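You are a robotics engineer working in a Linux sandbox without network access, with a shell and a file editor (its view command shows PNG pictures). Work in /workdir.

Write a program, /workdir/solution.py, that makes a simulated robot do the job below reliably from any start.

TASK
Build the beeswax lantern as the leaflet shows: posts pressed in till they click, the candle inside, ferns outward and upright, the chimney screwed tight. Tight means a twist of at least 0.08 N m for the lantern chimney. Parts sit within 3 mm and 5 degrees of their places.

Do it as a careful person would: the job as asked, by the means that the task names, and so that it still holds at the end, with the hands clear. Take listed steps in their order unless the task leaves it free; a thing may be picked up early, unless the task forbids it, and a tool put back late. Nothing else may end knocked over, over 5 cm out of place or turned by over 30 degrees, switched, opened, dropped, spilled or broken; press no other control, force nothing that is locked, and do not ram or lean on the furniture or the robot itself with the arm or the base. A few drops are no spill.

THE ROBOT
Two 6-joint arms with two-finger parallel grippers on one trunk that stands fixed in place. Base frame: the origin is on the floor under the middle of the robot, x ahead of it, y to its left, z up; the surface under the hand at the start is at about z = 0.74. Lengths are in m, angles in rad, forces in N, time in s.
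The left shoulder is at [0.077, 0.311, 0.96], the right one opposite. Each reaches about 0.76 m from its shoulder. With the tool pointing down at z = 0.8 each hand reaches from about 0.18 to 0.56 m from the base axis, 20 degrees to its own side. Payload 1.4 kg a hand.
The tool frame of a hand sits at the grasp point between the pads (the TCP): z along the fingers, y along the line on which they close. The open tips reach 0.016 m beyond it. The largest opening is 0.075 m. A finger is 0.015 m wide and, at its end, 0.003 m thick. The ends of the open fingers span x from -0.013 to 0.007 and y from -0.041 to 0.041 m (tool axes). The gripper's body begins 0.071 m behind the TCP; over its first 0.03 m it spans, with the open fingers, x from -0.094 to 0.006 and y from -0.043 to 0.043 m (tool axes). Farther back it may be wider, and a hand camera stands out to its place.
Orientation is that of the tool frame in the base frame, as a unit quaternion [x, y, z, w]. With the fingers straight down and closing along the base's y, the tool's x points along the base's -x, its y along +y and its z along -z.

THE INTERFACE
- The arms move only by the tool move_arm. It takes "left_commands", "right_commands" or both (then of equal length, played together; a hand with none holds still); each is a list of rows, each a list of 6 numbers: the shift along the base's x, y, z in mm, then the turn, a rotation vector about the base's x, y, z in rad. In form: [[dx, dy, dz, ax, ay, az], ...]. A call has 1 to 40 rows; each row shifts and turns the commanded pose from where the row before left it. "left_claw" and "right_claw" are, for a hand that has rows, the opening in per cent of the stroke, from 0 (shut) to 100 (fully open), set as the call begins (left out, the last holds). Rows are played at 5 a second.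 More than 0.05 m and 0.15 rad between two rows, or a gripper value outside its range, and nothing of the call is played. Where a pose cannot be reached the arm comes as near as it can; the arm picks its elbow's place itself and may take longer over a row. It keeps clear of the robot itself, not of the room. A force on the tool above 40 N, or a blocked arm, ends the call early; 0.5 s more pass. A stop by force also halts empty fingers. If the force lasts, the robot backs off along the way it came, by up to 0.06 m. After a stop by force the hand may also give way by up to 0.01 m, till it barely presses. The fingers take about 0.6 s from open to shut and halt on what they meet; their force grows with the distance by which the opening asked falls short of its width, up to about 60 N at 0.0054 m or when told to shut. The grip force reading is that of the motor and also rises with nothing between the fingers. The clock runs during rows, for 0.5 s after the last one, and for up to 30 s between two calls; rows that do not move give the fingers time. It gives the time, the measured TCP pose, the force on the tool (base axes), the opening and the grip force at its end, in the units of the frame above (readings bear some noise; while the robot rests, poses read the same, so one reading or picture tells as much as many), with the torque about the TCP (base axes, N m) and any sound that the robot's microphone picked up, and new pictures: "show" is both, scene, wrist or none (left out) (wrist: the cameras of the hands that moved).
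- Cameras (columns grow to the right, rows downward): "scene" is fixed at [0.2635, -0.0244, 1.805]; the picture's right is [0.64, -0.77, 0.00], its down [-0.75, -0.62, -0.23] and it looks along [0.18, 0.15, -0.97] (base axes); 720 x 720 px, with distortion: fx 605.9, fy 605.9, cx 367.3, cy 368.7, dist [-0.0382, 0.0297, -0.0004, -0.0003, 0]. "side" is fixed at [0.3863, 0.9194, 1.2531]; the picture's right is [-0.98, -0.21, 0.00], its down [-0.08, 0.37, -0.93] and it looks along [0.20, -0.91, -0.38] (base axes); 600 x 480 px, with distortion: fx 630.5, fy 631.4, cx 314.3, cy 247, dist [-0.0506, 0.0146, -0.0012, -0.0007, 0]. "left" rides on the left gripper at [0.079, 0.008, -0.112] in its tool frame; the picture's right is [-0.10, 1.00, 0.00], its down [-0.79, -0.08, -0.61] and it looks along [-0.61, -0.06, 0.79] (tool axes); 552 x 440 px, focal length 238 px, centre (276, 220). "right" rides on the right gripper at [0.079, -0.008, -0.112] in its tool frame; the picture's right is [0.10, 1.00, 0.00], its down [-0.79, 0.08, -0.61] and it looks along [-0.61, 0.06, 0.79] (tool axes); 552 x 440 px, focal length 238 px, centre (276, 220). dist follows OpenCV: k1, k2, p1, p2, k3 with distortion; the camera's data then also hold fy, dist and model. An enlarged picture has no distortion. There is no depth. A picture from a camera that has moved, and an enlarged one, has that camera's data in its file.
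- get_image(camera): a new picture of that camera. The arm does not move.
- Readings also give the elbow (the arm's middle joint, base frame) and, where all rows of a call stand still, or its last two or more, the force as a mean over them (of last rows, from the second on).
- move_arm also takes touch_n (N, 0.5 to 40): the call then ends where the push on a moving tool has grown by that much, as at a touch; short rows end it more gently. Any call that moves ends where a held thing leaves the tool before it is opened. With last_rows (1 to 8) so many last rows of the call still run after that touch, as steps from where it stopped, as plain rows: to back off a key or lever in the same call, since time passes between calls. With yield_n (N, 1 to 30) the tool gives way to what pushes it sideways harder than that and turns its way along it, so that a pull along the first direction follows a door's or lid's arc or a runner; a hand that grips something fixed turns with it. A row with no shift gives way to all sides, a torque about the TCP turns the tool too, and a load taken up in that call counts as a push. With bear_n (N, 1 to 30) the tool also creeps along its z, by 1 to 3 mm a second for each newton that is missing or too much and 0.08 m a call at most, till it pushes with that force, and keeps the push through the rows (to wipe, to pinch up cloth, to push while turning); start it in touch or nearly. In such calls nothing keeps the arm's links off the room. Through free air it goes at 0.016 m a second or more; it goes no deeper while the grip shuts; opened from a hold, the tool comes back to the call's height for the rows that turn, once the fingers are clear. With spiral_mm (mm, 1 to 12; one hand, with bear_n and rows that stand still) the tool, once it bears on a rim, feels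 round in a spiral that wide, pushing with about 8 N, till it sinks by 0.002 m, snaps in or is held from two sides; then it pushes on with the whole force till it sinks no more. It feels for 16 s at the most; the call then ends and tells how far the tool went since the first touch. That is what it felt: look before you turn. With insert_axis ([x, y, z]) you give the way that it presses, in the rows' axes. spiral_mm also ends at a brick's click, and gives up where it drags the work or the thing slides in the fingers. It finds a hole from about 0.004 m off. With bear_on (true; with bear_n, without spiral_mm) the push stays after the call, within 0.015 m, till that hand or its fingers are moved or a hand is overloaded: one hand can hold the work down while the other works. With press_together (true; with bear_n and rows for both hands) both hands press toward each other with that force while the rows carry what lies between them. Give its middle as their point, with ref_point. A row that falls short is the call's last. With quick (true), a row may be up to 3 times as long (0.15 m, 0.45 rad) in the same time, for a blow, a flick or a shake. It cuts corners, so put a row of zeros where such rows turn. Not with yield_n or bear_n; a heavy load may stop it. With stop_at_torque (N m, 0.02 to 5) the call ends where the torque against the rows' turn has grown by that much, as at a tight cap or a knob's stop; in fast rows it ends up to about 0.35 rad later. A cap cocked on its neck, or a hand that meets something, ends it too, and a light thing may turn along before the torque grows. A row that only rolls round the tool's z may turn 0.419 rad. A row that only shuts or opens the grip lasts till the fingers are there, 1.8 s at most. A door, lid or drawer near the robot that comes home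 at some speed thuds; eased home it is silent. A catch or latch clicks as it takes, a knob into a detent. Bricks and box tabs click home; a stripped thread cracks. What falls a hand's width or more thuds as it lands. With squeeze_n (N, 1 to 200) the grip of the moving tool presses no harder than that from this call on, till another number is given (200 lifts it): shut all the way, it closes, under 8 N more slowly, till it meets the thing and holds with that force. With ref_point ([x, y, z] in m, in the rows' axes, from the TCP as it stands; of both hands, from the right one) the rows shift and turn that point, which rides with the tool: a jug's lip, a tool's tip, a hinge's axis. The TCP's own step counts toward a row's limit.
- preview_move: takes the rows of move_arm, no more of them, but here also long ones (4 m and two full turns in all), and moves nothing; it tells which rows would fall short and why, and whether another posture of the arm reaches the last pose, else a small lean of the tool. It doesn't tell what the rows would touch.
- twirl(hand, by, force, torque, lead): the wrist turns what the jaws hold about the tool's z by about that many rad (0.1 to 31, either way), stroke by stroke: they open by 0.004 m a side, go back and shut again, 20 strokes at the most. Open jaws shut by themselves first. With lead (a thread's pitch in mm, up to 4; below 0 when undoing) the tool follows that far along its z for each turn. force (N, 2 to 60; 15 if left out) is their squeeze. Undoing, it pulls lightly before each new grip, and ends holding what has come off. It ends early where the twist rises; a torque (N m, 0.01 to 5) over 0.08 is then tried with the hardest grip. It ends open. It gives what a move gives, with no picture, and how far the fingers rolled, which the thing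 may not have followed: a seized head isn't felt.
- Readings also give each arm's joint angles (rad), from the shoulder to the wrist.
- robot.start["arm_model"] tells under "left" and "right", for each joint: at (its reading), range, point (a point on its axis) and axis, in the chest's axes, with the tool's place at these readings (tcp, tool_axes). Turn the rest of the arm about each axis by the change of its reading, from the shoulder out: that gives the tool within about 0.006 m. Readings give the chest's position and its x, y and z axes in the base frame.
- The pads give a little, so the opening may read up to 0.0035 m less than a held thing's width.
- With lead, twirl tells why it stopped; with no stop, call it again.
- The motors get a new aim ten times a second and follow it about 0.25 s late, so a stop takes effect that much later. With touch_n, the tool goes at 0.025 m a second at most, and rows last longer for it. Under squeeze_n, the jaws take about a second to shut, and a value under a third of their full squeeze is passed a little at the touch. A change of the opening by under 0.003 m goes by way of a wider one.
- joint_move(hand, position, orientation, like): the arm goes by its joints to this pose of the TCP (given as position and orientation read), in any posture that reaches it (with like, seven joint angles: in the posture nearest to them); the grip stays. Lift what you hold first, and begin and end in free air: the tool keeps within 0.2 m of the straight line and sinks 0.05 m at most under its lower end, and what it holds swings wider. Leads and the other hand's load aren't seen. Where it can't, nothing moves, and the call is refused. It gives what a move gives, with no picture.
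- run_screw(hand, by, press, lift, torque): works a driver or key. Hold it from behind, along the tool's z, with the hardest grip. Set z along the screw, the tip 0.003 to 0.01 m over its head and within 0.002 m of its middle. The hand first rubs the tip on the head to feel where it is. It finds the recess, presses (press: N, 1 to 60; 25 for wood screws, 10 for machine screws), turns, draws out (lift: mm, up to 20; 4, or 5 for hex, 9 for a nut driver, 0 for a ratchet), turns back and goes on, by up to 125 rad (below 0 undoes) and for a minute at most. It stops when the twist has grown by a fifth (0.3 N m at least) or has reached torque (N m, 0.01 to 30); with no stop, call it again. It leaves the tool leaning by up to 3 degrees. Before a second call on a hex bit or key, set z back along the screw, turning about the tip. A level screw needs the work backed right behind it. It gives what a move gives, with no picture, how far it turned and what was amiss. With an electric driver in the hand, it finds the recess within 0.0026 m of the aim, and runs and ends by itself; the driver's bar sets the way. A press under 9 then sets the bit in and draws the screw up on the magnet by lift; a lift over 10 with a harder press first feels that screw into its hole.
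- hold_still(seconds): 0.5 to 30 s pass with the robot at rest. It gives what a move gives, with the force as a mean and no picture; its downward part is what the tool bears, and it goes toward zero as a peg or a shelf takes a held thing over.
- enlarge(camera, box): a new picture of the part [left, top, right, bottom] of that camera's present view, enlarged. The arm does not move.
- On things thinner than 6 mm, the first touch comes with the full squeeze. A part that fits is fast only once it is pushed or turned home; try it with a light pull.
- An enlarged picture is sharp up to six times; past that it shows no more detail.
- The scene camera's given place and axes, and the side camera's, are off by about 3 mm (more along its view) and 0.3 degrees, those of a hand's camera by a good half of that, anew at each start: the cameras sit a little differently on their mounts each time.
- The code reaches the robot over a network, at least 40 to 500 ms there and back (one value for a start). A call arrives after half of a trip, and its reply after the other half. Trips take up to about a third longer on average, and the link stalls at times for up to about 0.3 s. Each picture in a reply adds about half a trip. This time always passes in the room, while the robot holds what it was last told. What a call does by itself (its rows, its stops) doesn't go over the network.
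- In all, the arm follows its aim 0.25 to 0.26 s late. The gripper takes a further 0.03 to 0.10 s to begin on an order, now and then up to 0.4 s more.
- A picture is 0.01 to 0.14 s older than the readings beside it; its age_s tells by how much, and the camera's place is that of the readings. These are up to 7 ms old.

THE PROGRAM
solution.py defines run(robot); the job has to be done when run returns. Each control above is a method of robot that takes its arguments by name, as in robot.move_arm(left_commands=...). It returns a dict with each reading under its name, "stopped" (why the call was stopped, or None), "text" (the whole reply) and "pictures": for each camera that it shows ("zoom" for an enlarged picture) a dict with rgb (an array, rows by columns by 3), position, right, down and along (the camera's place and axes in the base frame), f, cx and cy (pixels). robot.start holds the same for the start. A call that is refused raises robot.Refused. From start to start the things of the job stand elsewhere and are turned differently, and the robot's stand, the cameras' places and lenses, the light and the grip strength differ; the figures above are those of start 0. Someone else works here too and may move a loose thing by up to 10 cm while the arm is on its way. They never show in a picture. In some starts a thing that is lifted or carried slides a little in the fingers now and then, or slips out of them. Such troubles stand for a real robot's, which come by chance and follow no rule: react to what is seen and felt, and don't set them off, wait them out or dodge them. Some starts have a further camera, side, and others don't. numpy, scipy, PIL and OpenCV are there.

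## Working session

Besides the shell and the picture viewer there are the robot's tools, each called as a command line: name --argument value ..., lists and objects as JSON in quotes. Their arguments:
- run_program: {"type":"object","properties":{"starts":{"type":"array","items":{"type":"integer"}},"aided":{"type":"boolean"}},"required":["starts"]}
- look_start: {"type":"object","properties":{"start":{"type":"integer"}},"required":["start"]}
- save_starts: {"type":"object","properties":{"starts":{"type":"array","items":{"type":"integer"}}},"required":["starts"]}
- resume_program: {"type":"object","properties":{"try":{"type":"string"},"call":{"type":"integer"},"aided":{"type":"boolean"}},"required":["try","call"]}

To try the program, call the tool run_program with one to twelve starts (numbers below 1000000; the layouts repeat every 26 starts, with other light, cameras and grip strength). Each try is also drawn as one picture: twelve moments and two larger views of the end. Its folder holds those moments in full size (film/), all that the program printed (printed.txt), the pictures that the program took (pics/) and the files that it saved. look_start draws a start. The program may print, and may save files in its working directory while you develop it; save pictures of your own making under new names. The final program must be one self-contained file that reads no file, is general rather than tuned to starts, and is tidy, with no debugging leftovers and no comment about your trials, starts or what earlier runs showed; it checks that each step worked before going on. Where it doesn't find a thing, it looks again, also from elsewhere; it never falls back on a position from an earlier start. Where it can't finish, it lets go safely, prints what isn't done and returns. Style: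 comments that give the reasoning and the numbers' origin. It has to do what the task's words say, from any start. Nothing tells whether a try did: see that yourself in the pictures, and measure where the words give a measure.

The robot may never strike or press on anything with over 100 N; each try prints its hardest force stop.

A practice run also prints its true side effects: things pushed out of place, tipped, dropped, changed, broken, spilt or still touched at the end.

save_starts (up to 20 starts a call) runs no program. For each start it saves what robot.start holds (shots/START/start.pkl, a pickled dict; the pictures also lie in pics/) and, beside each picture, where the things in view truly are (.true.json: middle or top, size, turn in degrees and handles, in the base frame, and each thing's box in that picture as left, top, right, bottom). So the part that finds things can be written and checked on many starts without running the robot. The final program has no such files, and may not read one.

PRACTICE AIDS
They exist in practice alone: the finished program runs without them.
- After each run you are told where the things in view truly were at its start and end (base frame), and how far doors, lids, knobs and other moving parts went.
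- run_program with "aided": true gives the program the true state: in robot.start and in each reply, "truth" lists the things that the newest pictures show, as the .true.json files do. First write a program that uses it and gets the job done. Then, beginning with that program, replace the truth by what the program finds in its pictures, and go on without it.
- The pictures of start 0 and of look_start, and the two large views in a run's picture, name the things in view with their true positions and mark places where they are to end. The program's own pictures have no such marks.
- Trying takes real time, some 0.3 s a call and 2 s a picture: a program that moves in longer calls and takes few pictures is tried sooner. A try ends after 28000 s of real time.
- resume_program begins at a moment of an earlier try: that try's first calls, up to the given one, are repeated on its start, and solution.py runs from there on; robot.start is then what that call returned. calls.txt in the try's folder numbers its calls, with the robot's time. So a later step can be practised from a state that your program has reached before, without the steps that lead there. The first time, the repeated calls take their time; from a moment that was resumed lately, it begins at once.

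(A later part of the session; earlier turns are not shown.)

```bash
cd /workdir && ls && wc -l src/*.py aid.py lib.py dev.py && cat src/00_head.py src/10_geometry.py src/20_shapes.py src/25_parts.py
```

```text
__pycache__
aid.py
dev.py
dims.py
ed.py
exp.py
jl.py
k0.py
kin.py
lib.py
old
pics
runs
s2.py
shots
solution.py
src
start0
sumry.py
sumry.txt
t1.py
t2.py
t3.py
t4.py
t5.py
v
   12 src/00_head.py
  177 src/10_geometry.py
  127 src/20_shapes.py
  149 src/25_parts.py
  324 src/30_vision.py
  225 src/40_hand.py
  110 src/50_paths.py
  216 src/70_work.py
  128 src/80_job.py
   95 aid.py
   36 lib.py
   40 dev.py
 1639 total
"""Builds the beeswax lantern."""
import itertools
import math

import cv2
import numpy as np
from numpy.linalg import norm
from scipy.linalg import block_diag
from scipy.spatial import ConvexHull
from scipy.spatial.transform import Rotation


# ---------------------------------------------------------------------------
# Poses and the arms' kinematics
# ---------------------------------------------------------------------------
TABLE = 0.74
SIDE = {"left": 1.0, "right": -1.0}
OTHER = {"left": "right", "right": "left"}
DEG = np.pi / 180
UPRIGHT = np.array([0.0, 0.0, 1.0])
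POINT_DOWN = np.diag([-1.0, 1.0, -1.0])     # the tool's axes with the fingers down

# Link lengths and joint ranges as robot.start["arm_model"] gives them.
UPPER_ARM = 0.264
FOREARM = np.hypot(0.245, 0.06)
FOREARM_BEND = np.arctan2(0.06, 0.245)
WRIST_DROP = 0.074
WRIST_TO_TCP = np.array([0.044, 0.0, 0.1663])
JOINT_LOW = np.array([-2.583, -1.536, 0.035, -1.536, 0.035, -2.059])
JOINT_HIGH = np.array([3.019, 2.059, 3.054, 1.536, 3.107, 2.059])


def rot_x(a):
    c, s = math.cos(a), math.sin(a)
    return np.array([[1, 0, 0], [0, c, -s], [0, s, c]])


def rot_y(a):
    c, s = math.cos(a), math.sin(a)
    return np.array([[c, 0, s], [0, 1, 0], [-s, 0, c]])


def rot_z(a):
    c, s = math.cos(a), math.sin(a)
    return np.array([[c, -s, 0], [s, c, 0], [0, 0, 1]])


def rotation(vector):
    return cv2.Rodrigues(np.asarray(vector, float))[0]


def rotation_vector(R):
    return Rotation.from_matrix(R).as_rotvec()


def pose(R=None, p=(0, 0, 0)):
    T = np.eye(4)
    if R is not None:
        T[:3, :3] = R
    T[:3, 3] = p
    return T


def shift(x=0.0, y=0.0, z=0.0):
    return pose(None, (x, y, z))


def standing(x, y, yaw, z=TABLE):
    return pose(rot_z(yaw), (x, y, z))


def inverse(T):
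    return pose(T[:3, :3].T, -T[:3, :3].T @ T[:3, 3])


def apply(T, points):
    return np.asarray(points) @ T[:3, :3].T + T[:3, 3]


def nudge(step):
    """The pose of a small step: three shifts, then a rotation vector."""
    return pose(rotation(step[3:]), step[:3])


def step_of(T):
    return np.concatenate([T[:3, 3], rotation_vector(T[:3, :3])])


def gap(A, B):
    """Distance and angle between two poses."""
    return norm(A[:3, 3] - B[:3, 3]), norm(rotation_vector(A[:3, :3].T @ B[:3, :3]))


def between(A, B, part):
    turn = rotation_vector(B[:3, :3] @ A[:3, :3].T)
    return pose(rotation(turn * part) @ A[:3, :3], A[:3, 3] + (B[:3, 3] - A[:3, 3]) * part)


def yaw_of(T):
    return math.atan2(T[1, 0] - T[0, 1], T[0, 0] + T[1, 1])


def lean_of(T):
    return math.acos(min(1.0, max(-1.0, T[2, 2])))


def wrap(angle, period=2 * np.pi):
    return (angle + period / 2) % period - period / 2


def unit(v):
    return v / np.maximum(norm(v, axis=-1, keepdims=True), 1e-12)


def tool_axes(heading, tilt):
    """Fingers tilted from straight down toward `heading`; they close level."""
    return rot_z(heading) @ rot_y(-tilt) @ POINT_DOWN


def shoulder(hand):
    return np.array([0.06, 0.3 * SIDE[hand], 0.96])


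def bearing(hand, point):
    d = np.asarray(point)[:2] - shoulder(hand)[:2]
    return math.atan2(d[1], d[0])


def chain(hand, q):
    """The tool's pose, and a point on and the direction of each joint's axis."""
    s = SIDE[hand]
    R1 = rot_z(-s * q[0])
    p2 = shoulder(hand) + R1[:, 0] * 0.02
    R2 = R1 @ rot_y(q[1])
    p3 = p2 + R2[:, 2] * UPPER_ARM
    R3 = R2 @ rot_y(q[2] - np.pi / 2)
    p4 = p3 + R3 @ (0.245, 0, 0.06)
    R4 = R3 @ rot_y(q[3] - np.pi / 2)
    p5 = p4 - R4[:, 2] * WRIST_DROP
    R5 = R4 @ rot_x(s * (q[4] - np.pi / 2))
    R = R5 @ rot_z(s * q[5]) @ POINT_DOWN
    points = np.array([shoulder(hand), p2, p3, p4, p5, p5])
    axes = np.array([-s * UPRIGHT, R1[:, 1], R1[:, 1], R1[:, 1], s * R4[:, 0], s * R5[:, 2]])
    return pose(R, p5 + R @ WRIST_TO_TCP), points, axes


def forward(hand, q):
    return chain(hand, q)[0]


def jacobian(hand, q):
    """The TCP's shift and turn (base axes) for each joint's turn."""
    T, points, axes = chain(hand, q)
    return np.vstack([np.cross(axes, T[:3, 3] - points).T, axes.T])


def solve_joints(hand, T):
    """Joint angles (elbow up) for a tool pose, and the reach to spare in m."""
    s, R = SIDE[hand], T[:3, :3]
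    w = T[:3, 3] - R @ WRIST_TO_TCP - shoulder(hand)
    swing = math.atan2(w[1], w[0])
    M = rot_z(-swing) @ R @ POINT_DOWN
    pitch = math.atan2(M[0, 2], M[2, 2])
    sway = -math.asin(min(1.0, max(-1.0, M[1, 2])))
    roll = math.atan2(M[1, 0], M[1, 1])
    r = math.hypot(w[0], w[1]) - 0.02 + WRIST_DROP * math.sin(pitch)
    z = w[2] + WRIST_DROP * math.cos(pitch)
    d = math.hypot(r, z)
    bend = math.acos(min(1.0, max(-1.0, (d * d - UPPER_ARM ** 2 - FOREARM ** 2) / (2 * UPPER_ARM * FOREARM))))
    q2 = math.atan2(r, z) - math.atan2(FOREARM * math.sin(bend), UPPER_ARM + FOREARM * math.cos(bend))
    q3 = bend + FOREARM_BEND
    q = np.array([-s * swing, q2, q3, pitch - q2 - q3 + np.pi, s * sway + np.pi / 2, s * roll])
    return q, UPPER_ARM + FOREARM - d


def within_range(q):
    """The nearest joint angles inside the ranges, with the elbow not quite straight."""
    low = np.maximum(JOINT_LOW, (-np.inf, -np.inf, FOREARM_BEND + 0.1, -np.inf, -np.inf, -np.inf))
    return np.clip(q, low + 0.01, JOINT_HIGH - 0.01)


def ease_of(q, spare):
    """How far joint angles lie inside the arm's range, in rad; below 0 is out of reach.

    0.1 m of spare reach counts as 1 rad.
    """
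    return min((q - JOINT_LOW).min(), (JOINT_HIGH - q).min(), spare * 10)


# ---------------------------------------------------------------------------
# Shapes: convex solids that hide things, and the edges that a picture shows
# ---------------------------------------------------------------------------
class Solid:
    """A convex body, as its corners and the planes round it."""

    def __init__(self, corners, planes=None):
        self.corners = np.asarray(corners, float)
        if planes is None:
            planes = np.unique(ConvexHull(self.corners).equations.round(6), axis=0)
        self.planes = planes
        self.middle = self.corners.mean(0)
        self.radius = norm(self.corners - self.middle, axis=1).max()

    def moved(self, T):
        normals = self.planes[:, :3] @ T[:3, :3].T
        return Solid(apply(T, self.corners), np.c_[normals, self.planes[:, 3] - normals @ T[:3, 3]])

    def hides(self, eye, points, grow):
        """Whether the way from the eye to each point leads through the solid."""
        rays = points - eye
        length = norm(rays, axis=1)
        to_middle = self.middle - eye
        along = rays @ to_middle / length
        reach = self.radius + max(grow, 0) * 2
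        near = (to_middle @ to_middle - along ** 2 < reach ** 2) & (along - reach < length)
        hidden = np.zeros(len(points), bool)
        if near.any():
            rate = rays[near] @ self.planes[:, :3].T
            rate[rate == 0] = 1e-12
            t = -(self.planes[:, :3] @ eye + self.planes[:, 3] - grow) / rate
            enter = np.where(rate < 0, t, 0).max(1)
            leave = np.where(rate > 0, t, 1).min(1)
            hidden[near] = enter < np.minimum(leave, 1)
        return hidden


def block(x, y, z):
    return Solid(list(itertools.product(x, y, z)))


def ring_points(radius, z, count, centre=(0, 0)):
    a = np.arange(count) * 2 * np.pi / count
    return np.c_[centre[0] + radius * np.cos(a), centre[1] + radius * np.sin(a), np.full(count, z)]


def drum(r0, z0, r1, z1, count=16):
    return Solid(np.vstack([ring_points(r0, z0, count), ring_points(r1, z1, count)]))


class Shape:
    """Edges as points with their direction, round flanks, solids, and bounds to keep clear of."""

    def __init__(self):
        self.points = np.zeros((0, 3))
        self.tangents = np.zeros((0, 3))
        self.weights = np.zeros(0)
        self.flanks = []
        self.solids = []
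        self.bounds = []

    def bound(self, x, y, z, T=np.eye(4)):
        ends = np.array([x, y, z], float)
        self.bounds.append((T @ shift(*ends.mean(1)), abs(ends[:, 1] - ends[:, 0]) / 2))
        return self

    def skin(self, spacing=0.012):
        """Points spread over the surfaces of the bounds."""
        points = []
        for T, half in self.bounds:
            grid = np.array(list(itertools.product(*[np.linspace(-h, h, math.ceil(2 * h / spacing) + 1) for h in half])))
            points.append(apply(T, grid[(abs(grid) >= half - 1e-9).any(1)]))
        return np.vstack(points)

    def _add(self, points, tangents, weight):
        self.points = np.vstack([self.points, points])
        self.tangents = np.vstack([self.tangents, np.broadcast_to(tangents, points.shape)])
        self.weights = np.append(self.weights, np.broadcast_to(weight, len(points)))

    def line(self, a, b, spacing, weight=1.0):
        a, b = np.asarray(a, float), np.asarray(b, float)
        count = max(1, round(norm(b - a) / spacing))
        self._add(a + np.outer((np.arange(count) + 0.5) / count, b - a), unit(b - a), weight)

    def rectangle(self, x, y, z, spacing, weight=1.0):
        corners = [(x[0], y[0], z), (x[1], y[0], z), (x[1], y[1], z), (x[0], y[1], z)]
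        for k in range(4):
            self.line(corners[k - 1], corners[k], spacing, weight)

    def circle(self, radius, z, count, centre=(0, 0), weight=1.0):
        spokes = ring_points(1, 0, count)
        self._add(ring_points(radius, z, count, centre), np.cross(UPRIGHT, spokes), weight)

    def box(self, x, y, z, spacing, foot=1.0):
        """A block with its edges; `foot` weighs those that a shadow may blur."""
        self.solids.append(block(x, y, z))
        self.rectangle(x, y, z[1], spacing)
        if foot:
            self.rectangle(x, y, z[0], spacing, foot)
        for cx, cy in itertools.product(x, y):
            self.line((cx, cy, z[0]), (cx, cy, z[1]), spacing)

    def flank(self, radius, z0, z1, count):
        """An upright cylinder's two outlines, which depend on the viewpoint."""
        self.flanks.append((np.eye(4), radius, z0 + (np.arange(count) + 0.5) / count * (z1 - z0)))

    def include(self, other, T):
        self._add(apply(T, other.points), other.tangents @ T[:3, :3].T, other.weights)
        self.flanks += [(T @ F, radius, heights) for F, radius, heights in other.flanks]
        self.solids += [solid.moved(T) for solid in other.solids]
        self.bounds += [(T @ B, half) for B, half in other.bounds]
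        return self

    def edges_from(self, eye):
        """Points, directions and weights of the edges, seen from `eye` (own axes)."""
        points, tangents, weights = [self.points], [self.tangents], [self.weights]
        for F, radius, heights in self.flanks:
            e = apply(inverse(F), eye)
            spread = math.acos(min(1.0, radius / max(math.hypot(e[0], e[1]), 1e-9)))
            for a in math.atan2(e[1], e[0]) + np.array([-spread, spread]):
                line = np.c_[np.full((len(heights), 2), (radius * math.cos(a), radius * math.sin(a))), heights]
                points.append(apply(F, line))
                tangents.append(np.tile(F[:3, 2], (len(heights), 1)))
                weights.append(np.ones(len(heights)))
        return np.vstack(points), np.vstack(tangents), np.concatenate(weights)


# The parts' sizes in m, measured in enlarged pictures. Each part's origin is
# the middle of its underside, with z up.
CORNERS = [(1, 1), (-1, 1), (-1, -1), (1, -1)]
BASE_HALF, BASE_HEIGHT = 0.07, 0.026
SOCKET_AT = 0.052                   # sockets, pins and the roof's holes, from the middle
SOCKET_MOUTH, WELL_MOUTH, WELL_DEPTH = 0.0075, 0.0235, 0.006
POST_HALF, GROOVE_HALF, GROOVE_DEPTH = 0.009, 0.003, 0.005
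TENON_HALF, TENON = 0.0058, 0.012
POST_TOP, PIN_TOP, PIN_RADIUS = 0.122, 0.132, 0.003
PANE_HALF, PANE_THICK, PANE_HEIGHT = 0.047, 0.005, 0.108
ROOF_HALF, ROOF_THICK, RING_TOP = 0.066, 0.010, 0.013
RING_INNER, RING_OUTER = 0.0205, 0.027
CANDLE_RADIUS, CANDLE_HEIGHT = 0.022, 0.05
CHIMNEY_RADIUS, CHIMNEY_HEIGHT = 0.026, 0.044


def span(middle, half):
    return middle - half, middle + half


def base_shape():
    shape = Shape()
    shape.box(span(0, BASE_HALF), span(0, BASE_HALF), (0, BASE_HEIGHT), 0.005, foot=0.5)
    for sx, sy in CORNERS:
        x, y = sx * SOCKET_AT, sy * SOCKET_AT
        shape.rectangle(span(x, SOCKET_MOUTH), span(y, SOCKET_MOUTH), BASE_HEIGHT, 0.004)
    shape.circle(WELL_MOUTH, BASE_HEIGHT, 28, weight=0.5)
    return shape.bound(span(0, BASE_HALF), span(0, BASE_HALF), (0, BASE_HEIGHT))


def post_shape():
    shape = Shape()
    for sx, sy in CORNERS:
        shape.box(sorted((sx * GROOVE_HALF, sx * POST_HALF)), sorted((sy * GROOVE_HALF, sy * POST_HALF)),
                  (TENON, POST_TOP), 0.008)
    core = span(0, POST_HALF - GROOVE_DEPTH)
    shape.solids.append(block(core, core, (TENON, POST_TOP)))
    shape.box(span(0, TENON_HALF), span(0, TENON_HALF), (0, TENON), 0.004)
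    shape.flank(PIN_RADIUS, POST_TOP, PIN_TOP - 0.003, 3)
    shape.bound(span(0, PIN_RADIUS), span(0, PIN_RADIUS), (POST_TOP, PIN_TOP))
    return shape.bound(span(0, POST_HALF), span(0, POST_HALF), (0, POST_TOP))


def pane_shape():
    shape = Shape()
    shape.box(span(0, PANE_HALF), span(0, PANE_THICK / 2), (0, PANE_HEIGHT), 0.005)
    return shape.bound(span(0, PANE_HALF), span(0, PANE_THICK / 2), (0, PANE_HEIGHT))


def roof_shape():
    shape = Shape()
    shape.box(span(0, ROOF_HALF), span(0, ROOF_HALF), (0, ROOF_THICK), 0.005, foot=0.7)
    shape.circle(RING_OUTER, RING_TOP, 32)
    shape.circle(RING_INNER, ROOF_THICK + 0.001, 24, weight=0.5)
    for sx, sy in CORNERS:
        shape.circle(0.0033, ROOF_THICK, 8, (sx * SOCKET_AT, sy * SOCKET_AT))
    return shape.bound(span(0, ROOF_HALF), span(0, ROOF_HALF), (0, RING_TOP))


def candle_shape():
    shape = Shape()
    shape.solids.append(drum(CANDLE_RADIUS, 0, CANDLE_RADIUS, CANDLE_HEIGHT, 24))
    shape.circle(CANDLE_RADIUS, 0, 32)
    shape.circle(CANDLE_RADIUS, CANDLE_HEIGHT, 32)
    shape.circle(0.0195, CANDLE_HEIGHT, 32, weight=0.5)
    shape.flank(CANDLE_RADIUS, 0, CANDLE_HEIGHT, 12)
    return shape.bound(span(0, CANDLE_RADIUS), span(0, CANDLE_RADIUS), (0, CANDLE_HEIGHT))


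def chimney_shape():
    shape = Shape()
    shape.solids += [drum(CHIMNEY_RADIUS, 0.007, CHIMNEY_RADIUS, 0.023, 24), drum(0.025, 0.035, 0.001, CHIMNEY_HEIGHT, 24)]
    shape.circle(CHIMNEY_RADIUS, 0.007, 32)
    shape.circle(CHIMNEY_RADIUS, 0.023, 32)
    shape.circle(0.025, 0.035, 32)
    shape.flank(CHIMNEY_RADIUS, 0.007, 0.023, 8)
    return shape.bound(span(0, CHIMNEY_RADIUS), span(0, CHIMNEY_RADIUS), (0, CHIMNEY_HEIGHT))


def post_holder_shape():
    shape = Shape()
    shape.box(span(0, 0.095), span(0, 0.026), (0, 0.02), 0.006, foot=0.5)
    return shape.bound(span(0, 0.095), span(0, 0.026), (0, 0.02))


def pane_holder_shape():
    shape = Shape()
    shape.box(span(0, 0.04), span(0, 0.08), (0, 0.026), 0.006, foot=0.5)
    return shape.bound(span(0, 0.04), span(0, 0.08), (0, 0.026))


SHAPES = {"base": base_shape(), "post": post_shape(), "pane": pane_shape(), "roof": roof_shape(),
          "candle": candle_shape(), "chimney": chimney_shape(),
          "post holder": post_holder_shape(), "pane holder": pane_holder_shape()}


# A finger is a plate that widens toward the tool's -x and thickens outward
# from its tip to the gripper's body: z, its two edges in x, and its thickness,
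# as an enlarged picture of the hand shows them.
FINGER_LEVELS = np.array([(-0.072, -0.092, 0.008, 0.025), (-0.062, -0.092, 0.008, 0.025),
                          (-0.040, -0.052, 0.007, 0.016), (-0.012, -0.030, 0.005, 0.007),
                          (0.016, -0.009, 0.003, 0.003)])
FINGER_TIP = 0.016
FULL_OPENING = 0.075


def finger_solids(side):
    slices = [[(x, side * y, z) for x in (x0, x1) for y in (0, thick)] for z, x0, x1, thick in FINGER_LEVELS]
    return [Solid(a + b) for a, b in zip(slices, slices[1:])]


def finger_skin():
    points = []
    for z in np.linspace(-0.066, FINGER_TIP, 11):
        x0, x1, thick = (np.interp(z, FINGER_LEVELS[:, 0], column) for column in FINGER_LEVELS.T[1:])
        points += [(x, y, z) for x in np.linspace(x0, x1, math.ceil((x1 - x0) / 0.012) + 1) for y in (0, thick)]
    return np.array(points)


def palm_shape():
    """The gripper's body, the wrist behind it and the camera on its rod."""
    shape = Shape()
    for x, y, z in [((-0.094, 0.008), (-0.044, 0.044), (-0.098, -0.071)),
                    ((-0.092, -0.014), (-0.031, 0.031), (-0.2, -0.098)),
                    ((-0.014, 0.07), (-0.01, 0.01), (-0.14, -0.12)),
                    ((0.07, 0.102), (-0.02, 0.02), (-0.135, -0.103))]:
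        shape.bound(x, y, z)
    shape.solids = [block(*(B[:3, 3, None] + np.outer(half, (-1, 1)))) for B, half in shape.bounds[:2]]
    return shape


FINGERS = {side: finger_solids(side) for side in (1, -1)}
FINGER_SKIN = finger_skin()
PALM = palm_shape()
PALM_SKIN = PALM.skin(0.016)


def gripper_shape(opening):
    shape = Shape().include(PALM, np.eye(4))
    shape.solids += [s.moved(shift(y=side * opening / 2)) for side in FINGERS for s in FINGERS[side]]
    shape.bound((-0.094, 0.008), span(0, opening / 2 + 0.025), (-0.071, -0.03))
    return shape.bound((-0.045, 0.008), span(0, opening / 2 + 0.012), (-0.03, FINGER_TIP))


def gripper_skin(opening):
    finger = FINGER_SKIN + (0, opening / 2, 0)
    return np.vstack([PALM_SKIN, finger, finger * (1, -1, 1)])
```

```bash
cd /workdir && cat src/30_vision.py
```

```text
# ---------------------------------------------------------------------------
# Measuring: shapes are fitted to the edges in pictures
# ---------------------------------------------------------------------------
class Frame:
    """A pose in its parent's axes, or in the base frame if it has none."""

    def __init__(self, T, parent=None):
        self.T, self.parent = T.copy(), parent

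    def world(self):
        return self.T if self.parent is None else self.parent.world() @ self.T

    def lineage(self):
        return [self] + (self.parent.lineage() if self.parent else [])

    def attach(self, parent):
        """From now on it rides with `parent`."""
        self.T = self.world() if parent is None else inverse(parent.world()) @ self.world()
        self.parent = parent


class Body(Frame):
    """A frame with a shape. `margin` widens it where it hides other things."""
    margin = 0.0005

    def __init__(self, kind, T, parent=None, shape=None):
        super().__init__(T, parent)
        self.kind, self.shape = kind, shape or SHAPES[kind]


class View:
    """A picture and the frame of the camera that took it."""

    def __init__(self, picture, frame):
        self.frame = frame
        self.f, self.cx, self.cy = picture["f"], picture["cx"], picture["cy"]
        image = picture["rgb"]
        if "dist" in picture:
            K = np.array([[self.f, 0, self.cx], [0, picture["fy"], self.cy], [0, 0, 1]])
            ideal = np.array([[self.f, 0, self.cx], [0, self.f, self.cy], [0, 0, 1]])
            image = cv2.undistort(image, K, np.asarray(picture["dist"], float), None, ideal)
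        self.image = cv2.GaussianBlur(image.astype(np.float32), (0, 0), 0.7)
        self.height, self.width = image.shape[:2]

    def project(self, points):
        """Pixels and depths of points in the base frame."""
        local = apply(inverse(self.frame.world()), points)
        depth = np.maximum(local[..., 2], 1e-3)
        return local[..., :2] / depth[..., None] * self.f + (self.cx, self.cy), depth

    def on_level(self, pixels, z):
        """Where the rays through these pixels meet the height z."""
        C = self.frame.world()
        pixels = np.asarray(pixels, float)
        rays = np.concatenate([(pixels - (self.cx, self.cy)) / self.f, np.ones_like(pixels[..., :1])], -1)
        rays = rays @ C[:3, :3].T
        return C[:3, 3] + rays * ((z - C[2, 3]) / rays[..., 2:])

    def inside(self, pixels, margin=3):
        return ((pixels >= margin) & (pixels < (self.width - margin, self.height - margin))).all(-1)

    def colours(self, pixels):
        """The colours at a two-dimensional array of places (pixel middles lie at .5)."""
        pixels = (pixels - 0.5).astype(np.float32)
        return cv2.remap(self.image, pixels, None, cv2.INTER_LINEAR, borderMode=cv2.BORDER_REPLICATE)


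def camera_pose(picture):
    axes = np.column_stack([picture["right"], picture["down"], picture["along"]])
    u, _, vt = np.linalg.svd(axes)
    return pose(u @ vt, picture["position"])


def zoom(robot, camera, pixels, size, least):
    """An enlarged picture that holds the pixels and is at least `least` px wide."""
    size = np.array(size, float)
    low, high = np.clip(pixels.min(0), 0, size), np.clip(pixels.max(0), 0, size)
    half = size / 2 * min(1.0, max(((high - low + 12) / size).max(), least / size[0]))
    middle = np.clip((low + high) / 2, half, size - half)
    box = np.concatenate([middle - half, middle + half]).round().astype(int).tolist()
    return robot.enlarge(camera=camera, box=box)["pictures"]["zoom"]


def unhidden(eye, points, bodies, owner=None):
    """Which points (base frame) no body hides from the eye."""
    seen = np.ones(len(points), bool)
    for body in bodies:
        back = inverse(body.world())
        local_eye, local = apply(back, eye), apply(back, points)
        # A body's own edges lie on its surface, so it is taken a little smaller.
        grow = -0.0002 if body is owner else body.margin
        for solid in body.shape.solids:
            seen &= ~solid.hides(local_eye, local, grow)
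    return seen


class Edges:
    """The edge points of one body that one view should show."""

    def __init__(self, view, body, screens):
        self.view, self.body = view, body
        T, eye = body.world(), view.frame.world()[:3, 3]
        points, tangents, weights = body.shape.edges_from(apply(inverse(T), eye))
        world = apply(T, points)
        pixels, depth = view.project(world)
        # An edge that runs nearly along the line of sight has no direction in the picture.
        across = norm(np.cross(tangents @ T[:3, :3].T, unit(world - eye)), axis=1)
        keep = view.inside(pixels) & (depth > 0.02) & (across > 0.25)
        keep[keep] = unhidden(eye, world[keep], screens, body)
        self.points, self.tangents, self.weights = points[keep], tangents[keep], weights[keep]
        self.found = self.pixels = self.normals = np.zeros((0, 2))
        self.strength = np.zeros(0)

    def place(self):
        T = self.body.world()
        self.world = apply(T, self.points)
        self.pixels, self.depth = self.view.project(self.world)
        ahead = self.view.project(apply(T, self.points + self.tangents * 1e-4))[0]
        along = unit(ahead - self.pixels)
        self.normals = np.c_[-along[:, 1], along[:, 0]]

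    def search(self, reach):
        """Finds for each point the clearest colour step within `reach` (m) across it."""
        self.place()
        window = np.clip(reach * self.view.f / self.depth, 1.2, 30)
        half = int(window.max() * 2) + 4
        offsets = np.arange(-half, half + 1) * 0.5
        along = np.c_[self.normals[:, 1], -self.normals[:, 0]]
        line = self.pixels[:, None] + self.normals[:, None] * offsets[None, :, None]
        profile = sum(self.view.colours(line + along[:, None] * s) for s in (-2, -1, 0, 1, 2)) / 5
        step = norm(profile[:, 2:] - profile[:, :-2], axis=2)
        # A step counts relative to the brightness round it, so that dark parts keep their edges.
        contrast = (step / (profile[:, 1:-1].mean(2) + 25))[:, 1:-1]
        offsets = offsets[2:-2]
        left, middle, right = step[:, :-2], step[:, 1:-1], step[:, 2:]
        peak = (middle >= left) & (middle > right) & (abs(offsets) <= window[:, None])
        clear = contrast / (contrast + 0.12)
        merit = np.where(peak, clear * np.exp(-0.5 * (offsets / window[:, None] * 1.3) ** 2), 0)
        best, rows = merit.argmax(1), np.arange(len(merit))
        a, b, c = left[rows, best], middle[rows, best], right[rows, best]
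        offset = offsets[best] + 0.25 * np.clip((a - c) / np.minimum(a - 2 * b + c, -1e-6), -1, 1)
        self.found = self.pixels + self.normals * offset[:, None]
        self.strength = np.where(merit[rows, best] > 0, np.clip(contrast[rows, best] / 0.1 - 0.25, 0, 1), 0)
        self.window = window

    def misses(self):
        return ((self.found - self.pixels) * self.normals).sum(1)

    def close(self):
        return abs(self.misses()) < np.maximum(0.8, 0.0004 * self.view.f / self.depth)

    def slopes(self, frames):
        """How each point moves across its edge as each free frame is nudged."""
        C = self.view.frame.world()
        flat = (self.pixels - (self.view.cx, self.view.cy)) / self.view.f
        push = np.c_[self.normals, -(self.normals * flat).sum(1)] * (self.view.f / self.depth)[:, None]
        push = push @ C[:3, :3].T
        J = np.zeros((len(push), 6 * len(frames)))
        for k, frame in enumerate(frames):
            sign = (frame in self.body.lineage()) - (frame in self.view.frame.lineage())
            if sign:
                T = frame.world()
                own = push @ T[:3, :3]
                J[:, 6 * k:6 * k + 6] = sign * np.c_[own, np.cross(apply(inverse(T), self.world), own)]
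        return J


def edge_maps(image):
    """For eight directions, how clear a colour step across that direction each pixel has."""
    gx = cv2.Sobel(image, cv2.CV_32F, 1, 0, scale=1 / 8)
    gy = cv2.Sobel(image, cv2.CV_32F, 0, 1, scale=1 / 8)
    xx, yy, xy = (gx * gx).sum(2), (gy * gy).sum(2), (gx * gy).sum(2)
    total = xx + yy + 1e-6
    contrast = np.sqrt(total) / (image.mean(2) + 25)
    clear = contrast / (contrast + 0.15)
    maps = []
    for a in np.arange(8) * np.pi / 8:
        c, s = math.cos(a), math.sin(a)
        share = (c * c * xx + s * s * yy + 2 * c * s * xy) / total
        maps.append((clear * share ** 4).astype(np.float32))
    return maps


def direction_bins(normals):
    return np.round(np.arctan2(normals[:, 1], normals[:, 0]) / (np.pi / 8)).astype(int) % 8


class Fit:
    """Moves frames till the bodies' edges lie on those in the views.

    `free` tells for each frame that may move how sure its present pose is:
    the standard deviations of three shifts and three turns in its own axes,
    or their covariance. `screens` are further bodies that may hide edges.
    """

    def __init__(self, views, bodies, screens, free):
        self.views, self.bodies = list(views), list(bodies)
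        self.screens = self.bodies + [s for s in screens if s not in self.bodies]
        self.frames = list(free)
        self.spreads = [np.diag(np.square(s)) if np.ndim(s) == 1 else s for s in free.values()]
        self.expected = [f.T for f in self.frames]
        self.prior = block_diag(*[np.linalg.inv(s) for s in self.spreads])
        self.information = self.prior
        self.sets = []

    def visible(self, views, bodies):
        sets = [Edges(view, body, self.screens) for view in views for body in bodies]
        return [edges for edges in sets if len(edges.points)]

    def refine(self, reaches=(0.004, 0.0025, 0.0015, 0.001, 0.0007)):
        """Gauss-Newton steps, with the edges sought within an ever shorter reach (m)."""
        for stage, reach in enumerate(reaches):
            if stage % 2 == 0:
                self.sets = self.visible(self.views, self.bodies)
            for edges in self.sets:
                edges.search(reach)
            for _ in range(3):
                H, g = self.prior, -self.prior @ np.concatenate([self.change(f) for f in self.frames])
                for edges in self.sets:
                    edges.place()
                    miss = edges.misses()
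                    # Cauchy weights drop the points that caught a foreign edge.
                    weight = edges.weights * edges.strength / (1 + (miss / (0.35 * edges.window)) ** 2)
                    # Errors along one edge go together, so a point counts as if 1 px off.
                    weight = weight / np.maximum(1.0, 0.3 * edges.window) ** 2
                    J = edges.slopes(self.frames)
                    H = H + J.T @ (J * weight[:, None])
                    g = g + J.T @ (miss * weight)
                self.information = H
                for frame, step in zip(self.frames, np.linalg.solve(H, g).reshape(-1, 6)):
                    frame.T = frame.T @ nudge(step)
        for edges in self.sets:
            edges.place()
        return self

    def change(self, frame):
        return step_of(inverse(self.expected[self.frames.index(frame)]) @ frame.T)

    def doubt(self, frame):
        k = 6 * self.frames.index(frame)
        return np.linalg.inv(self.information)[k:k + 6, k:k + 6]

    def undo(self):
        for frame, T in zip(self.frames, self.expected):
            frame.T = T

    def support(self, bodies=None, views=None):
        """The share of the expected edge points that were found in place, and their number."""
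        hits = total = 0.0
        for edges in self.sets:
            if edges.body in (bodies or self.bodies) and edges.view in (views or self.views):
                hits += (edges.weights * edges.strength * edges.close()).sum()
                total += edges.weights.sum()
        return hits / max(total, 1e-9), total

    def seek(self, frame, bodies, tries, grain):
        """Likely poses of a frame that is too far off for `refine`, best first.

        Poses are drawn from the frame's spread. Each one's edges are slid across
        the first view, reduced to `grain` m a pixel, to where they match best.
        """
        view, start, spread = self.views[0], frame.T, self.spreads[self.frames.index(frame)]
        sets = self.visible([view], bodies)
        if not sets:
            return [start]
        for edges in sets:
            edges.place()
        scale = min(1.0, np.median(np.concatenate([e.depth for e in sets])) / view.f / grain)
        root, prior = np.linalg.cholesky(spread), np.linalg.inv(spread)
        sway = np.concatenate([norm(e.slopes([frame]) @ root, axis=1) for e in sets])
        reach = int(np.clip(2.5 * np.percentile(sway, 80) * scale, 3, 60))
        small = cv2.resize(view.image, None, fx=scale, fy=scale, interpolation=cv2.INTER_AREA)
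        pad = 2 * reach + 1
        maps = np.array([cv2.copyMakeBorder(m, pad, pad, pad, pad, cv2.BORDER_CONSTANT, value=float(m.mean()) * 2)
                         for m in edge_maps(small)])
        windows = np.lib.stride_tricks.sliding_window_view(maps, (pad, pad), axis=(1, 2))
        weights = np.concatenate([e.weights for e in sets]).astype(np.float32)
        home = np.vstack([e.pixels for e in sets]).mean(0)
        chance = np.random.default_rng(0)
        chosen = chance.permutation(len(weights))[:400]
        found = []
        for attempt in range(tries):
            drawn = root @ chance.normal(size=6) * (attempt > 0)
            frame.T = start @ nudge(drawn)
            for edges in sets:
                edges.place()
            pixels, normals = np.vstack([e.pixels for e in sets]), np.vstack([e.normals for e in sets])
            recentre = home - pixels.mean(0)
            corner = np.floor((pixels[chosen] + recentre) * scale).astype(int) + pad - reach
            corner = np.clip(corner, 0, np.array(windows.shape[2:0:-1]) - 1)
            score = np.tensordot(weights[chosen], windows[direction_bins(normals[chosen]), corner[:, 1], corner[:, 0]], 1)
            row, column = np.unravel_index(score.argmax(), score.shape)
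            slide = recentre + (np.array([column, row]) - reach) / scale
            # The pose that the spread makes likeliest among those that slide the edges so.
            J = np.vstack([e.slopes([frame]) for e in sets]) * scale * 0.3
            change = np.linalg.solve(J.T @ J + prior, J.T @ (normals @ slide) * scale * 0.3 - prior @ drawn)
            found.append((score.max(), (pixels.mean(0) + slide) * scale, frame.T @ nudge(change)))
        frame.T = start
        found.sort(key=lambda item: -item[0])
        best = []
        for item in found:
            if len(best) < 3 and item[0] >= 0.8 * found[0][0] and all(norm(item[1] - b[1]) > 2.5 for b in best):
                best.append(item)
        return [item[2] for item in best]

    def locate(self, frame, tries=30, grain=0.001):
        """Seeks a frame, refines from each likely pose and keeps the best outcome."""
        before = [f.T for f in self.frames]
        moving = [b for b in self.bodies if (frame in b.lineage()) != (frame in self.views[0].frame.lineage())]
        outcomes = []
        for guess in self.seek(frame, moving, tries, grain):
            for f, T in zip(self.frames, before):
                f.T = T
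            frame.T = guess
            share, count = self.refine().support(moving)
            outcomes.append((share * count, self.sets, self.information, [f.T for f in self.frames]))
        _, self.sets, self.information, poses = max(outcomes, key=lambda outcome: outcome[0])
        for f, T in zip(self.frames, poses):
            f.T = T
        for edges in self.sets:
            edges.place()
        return self
```

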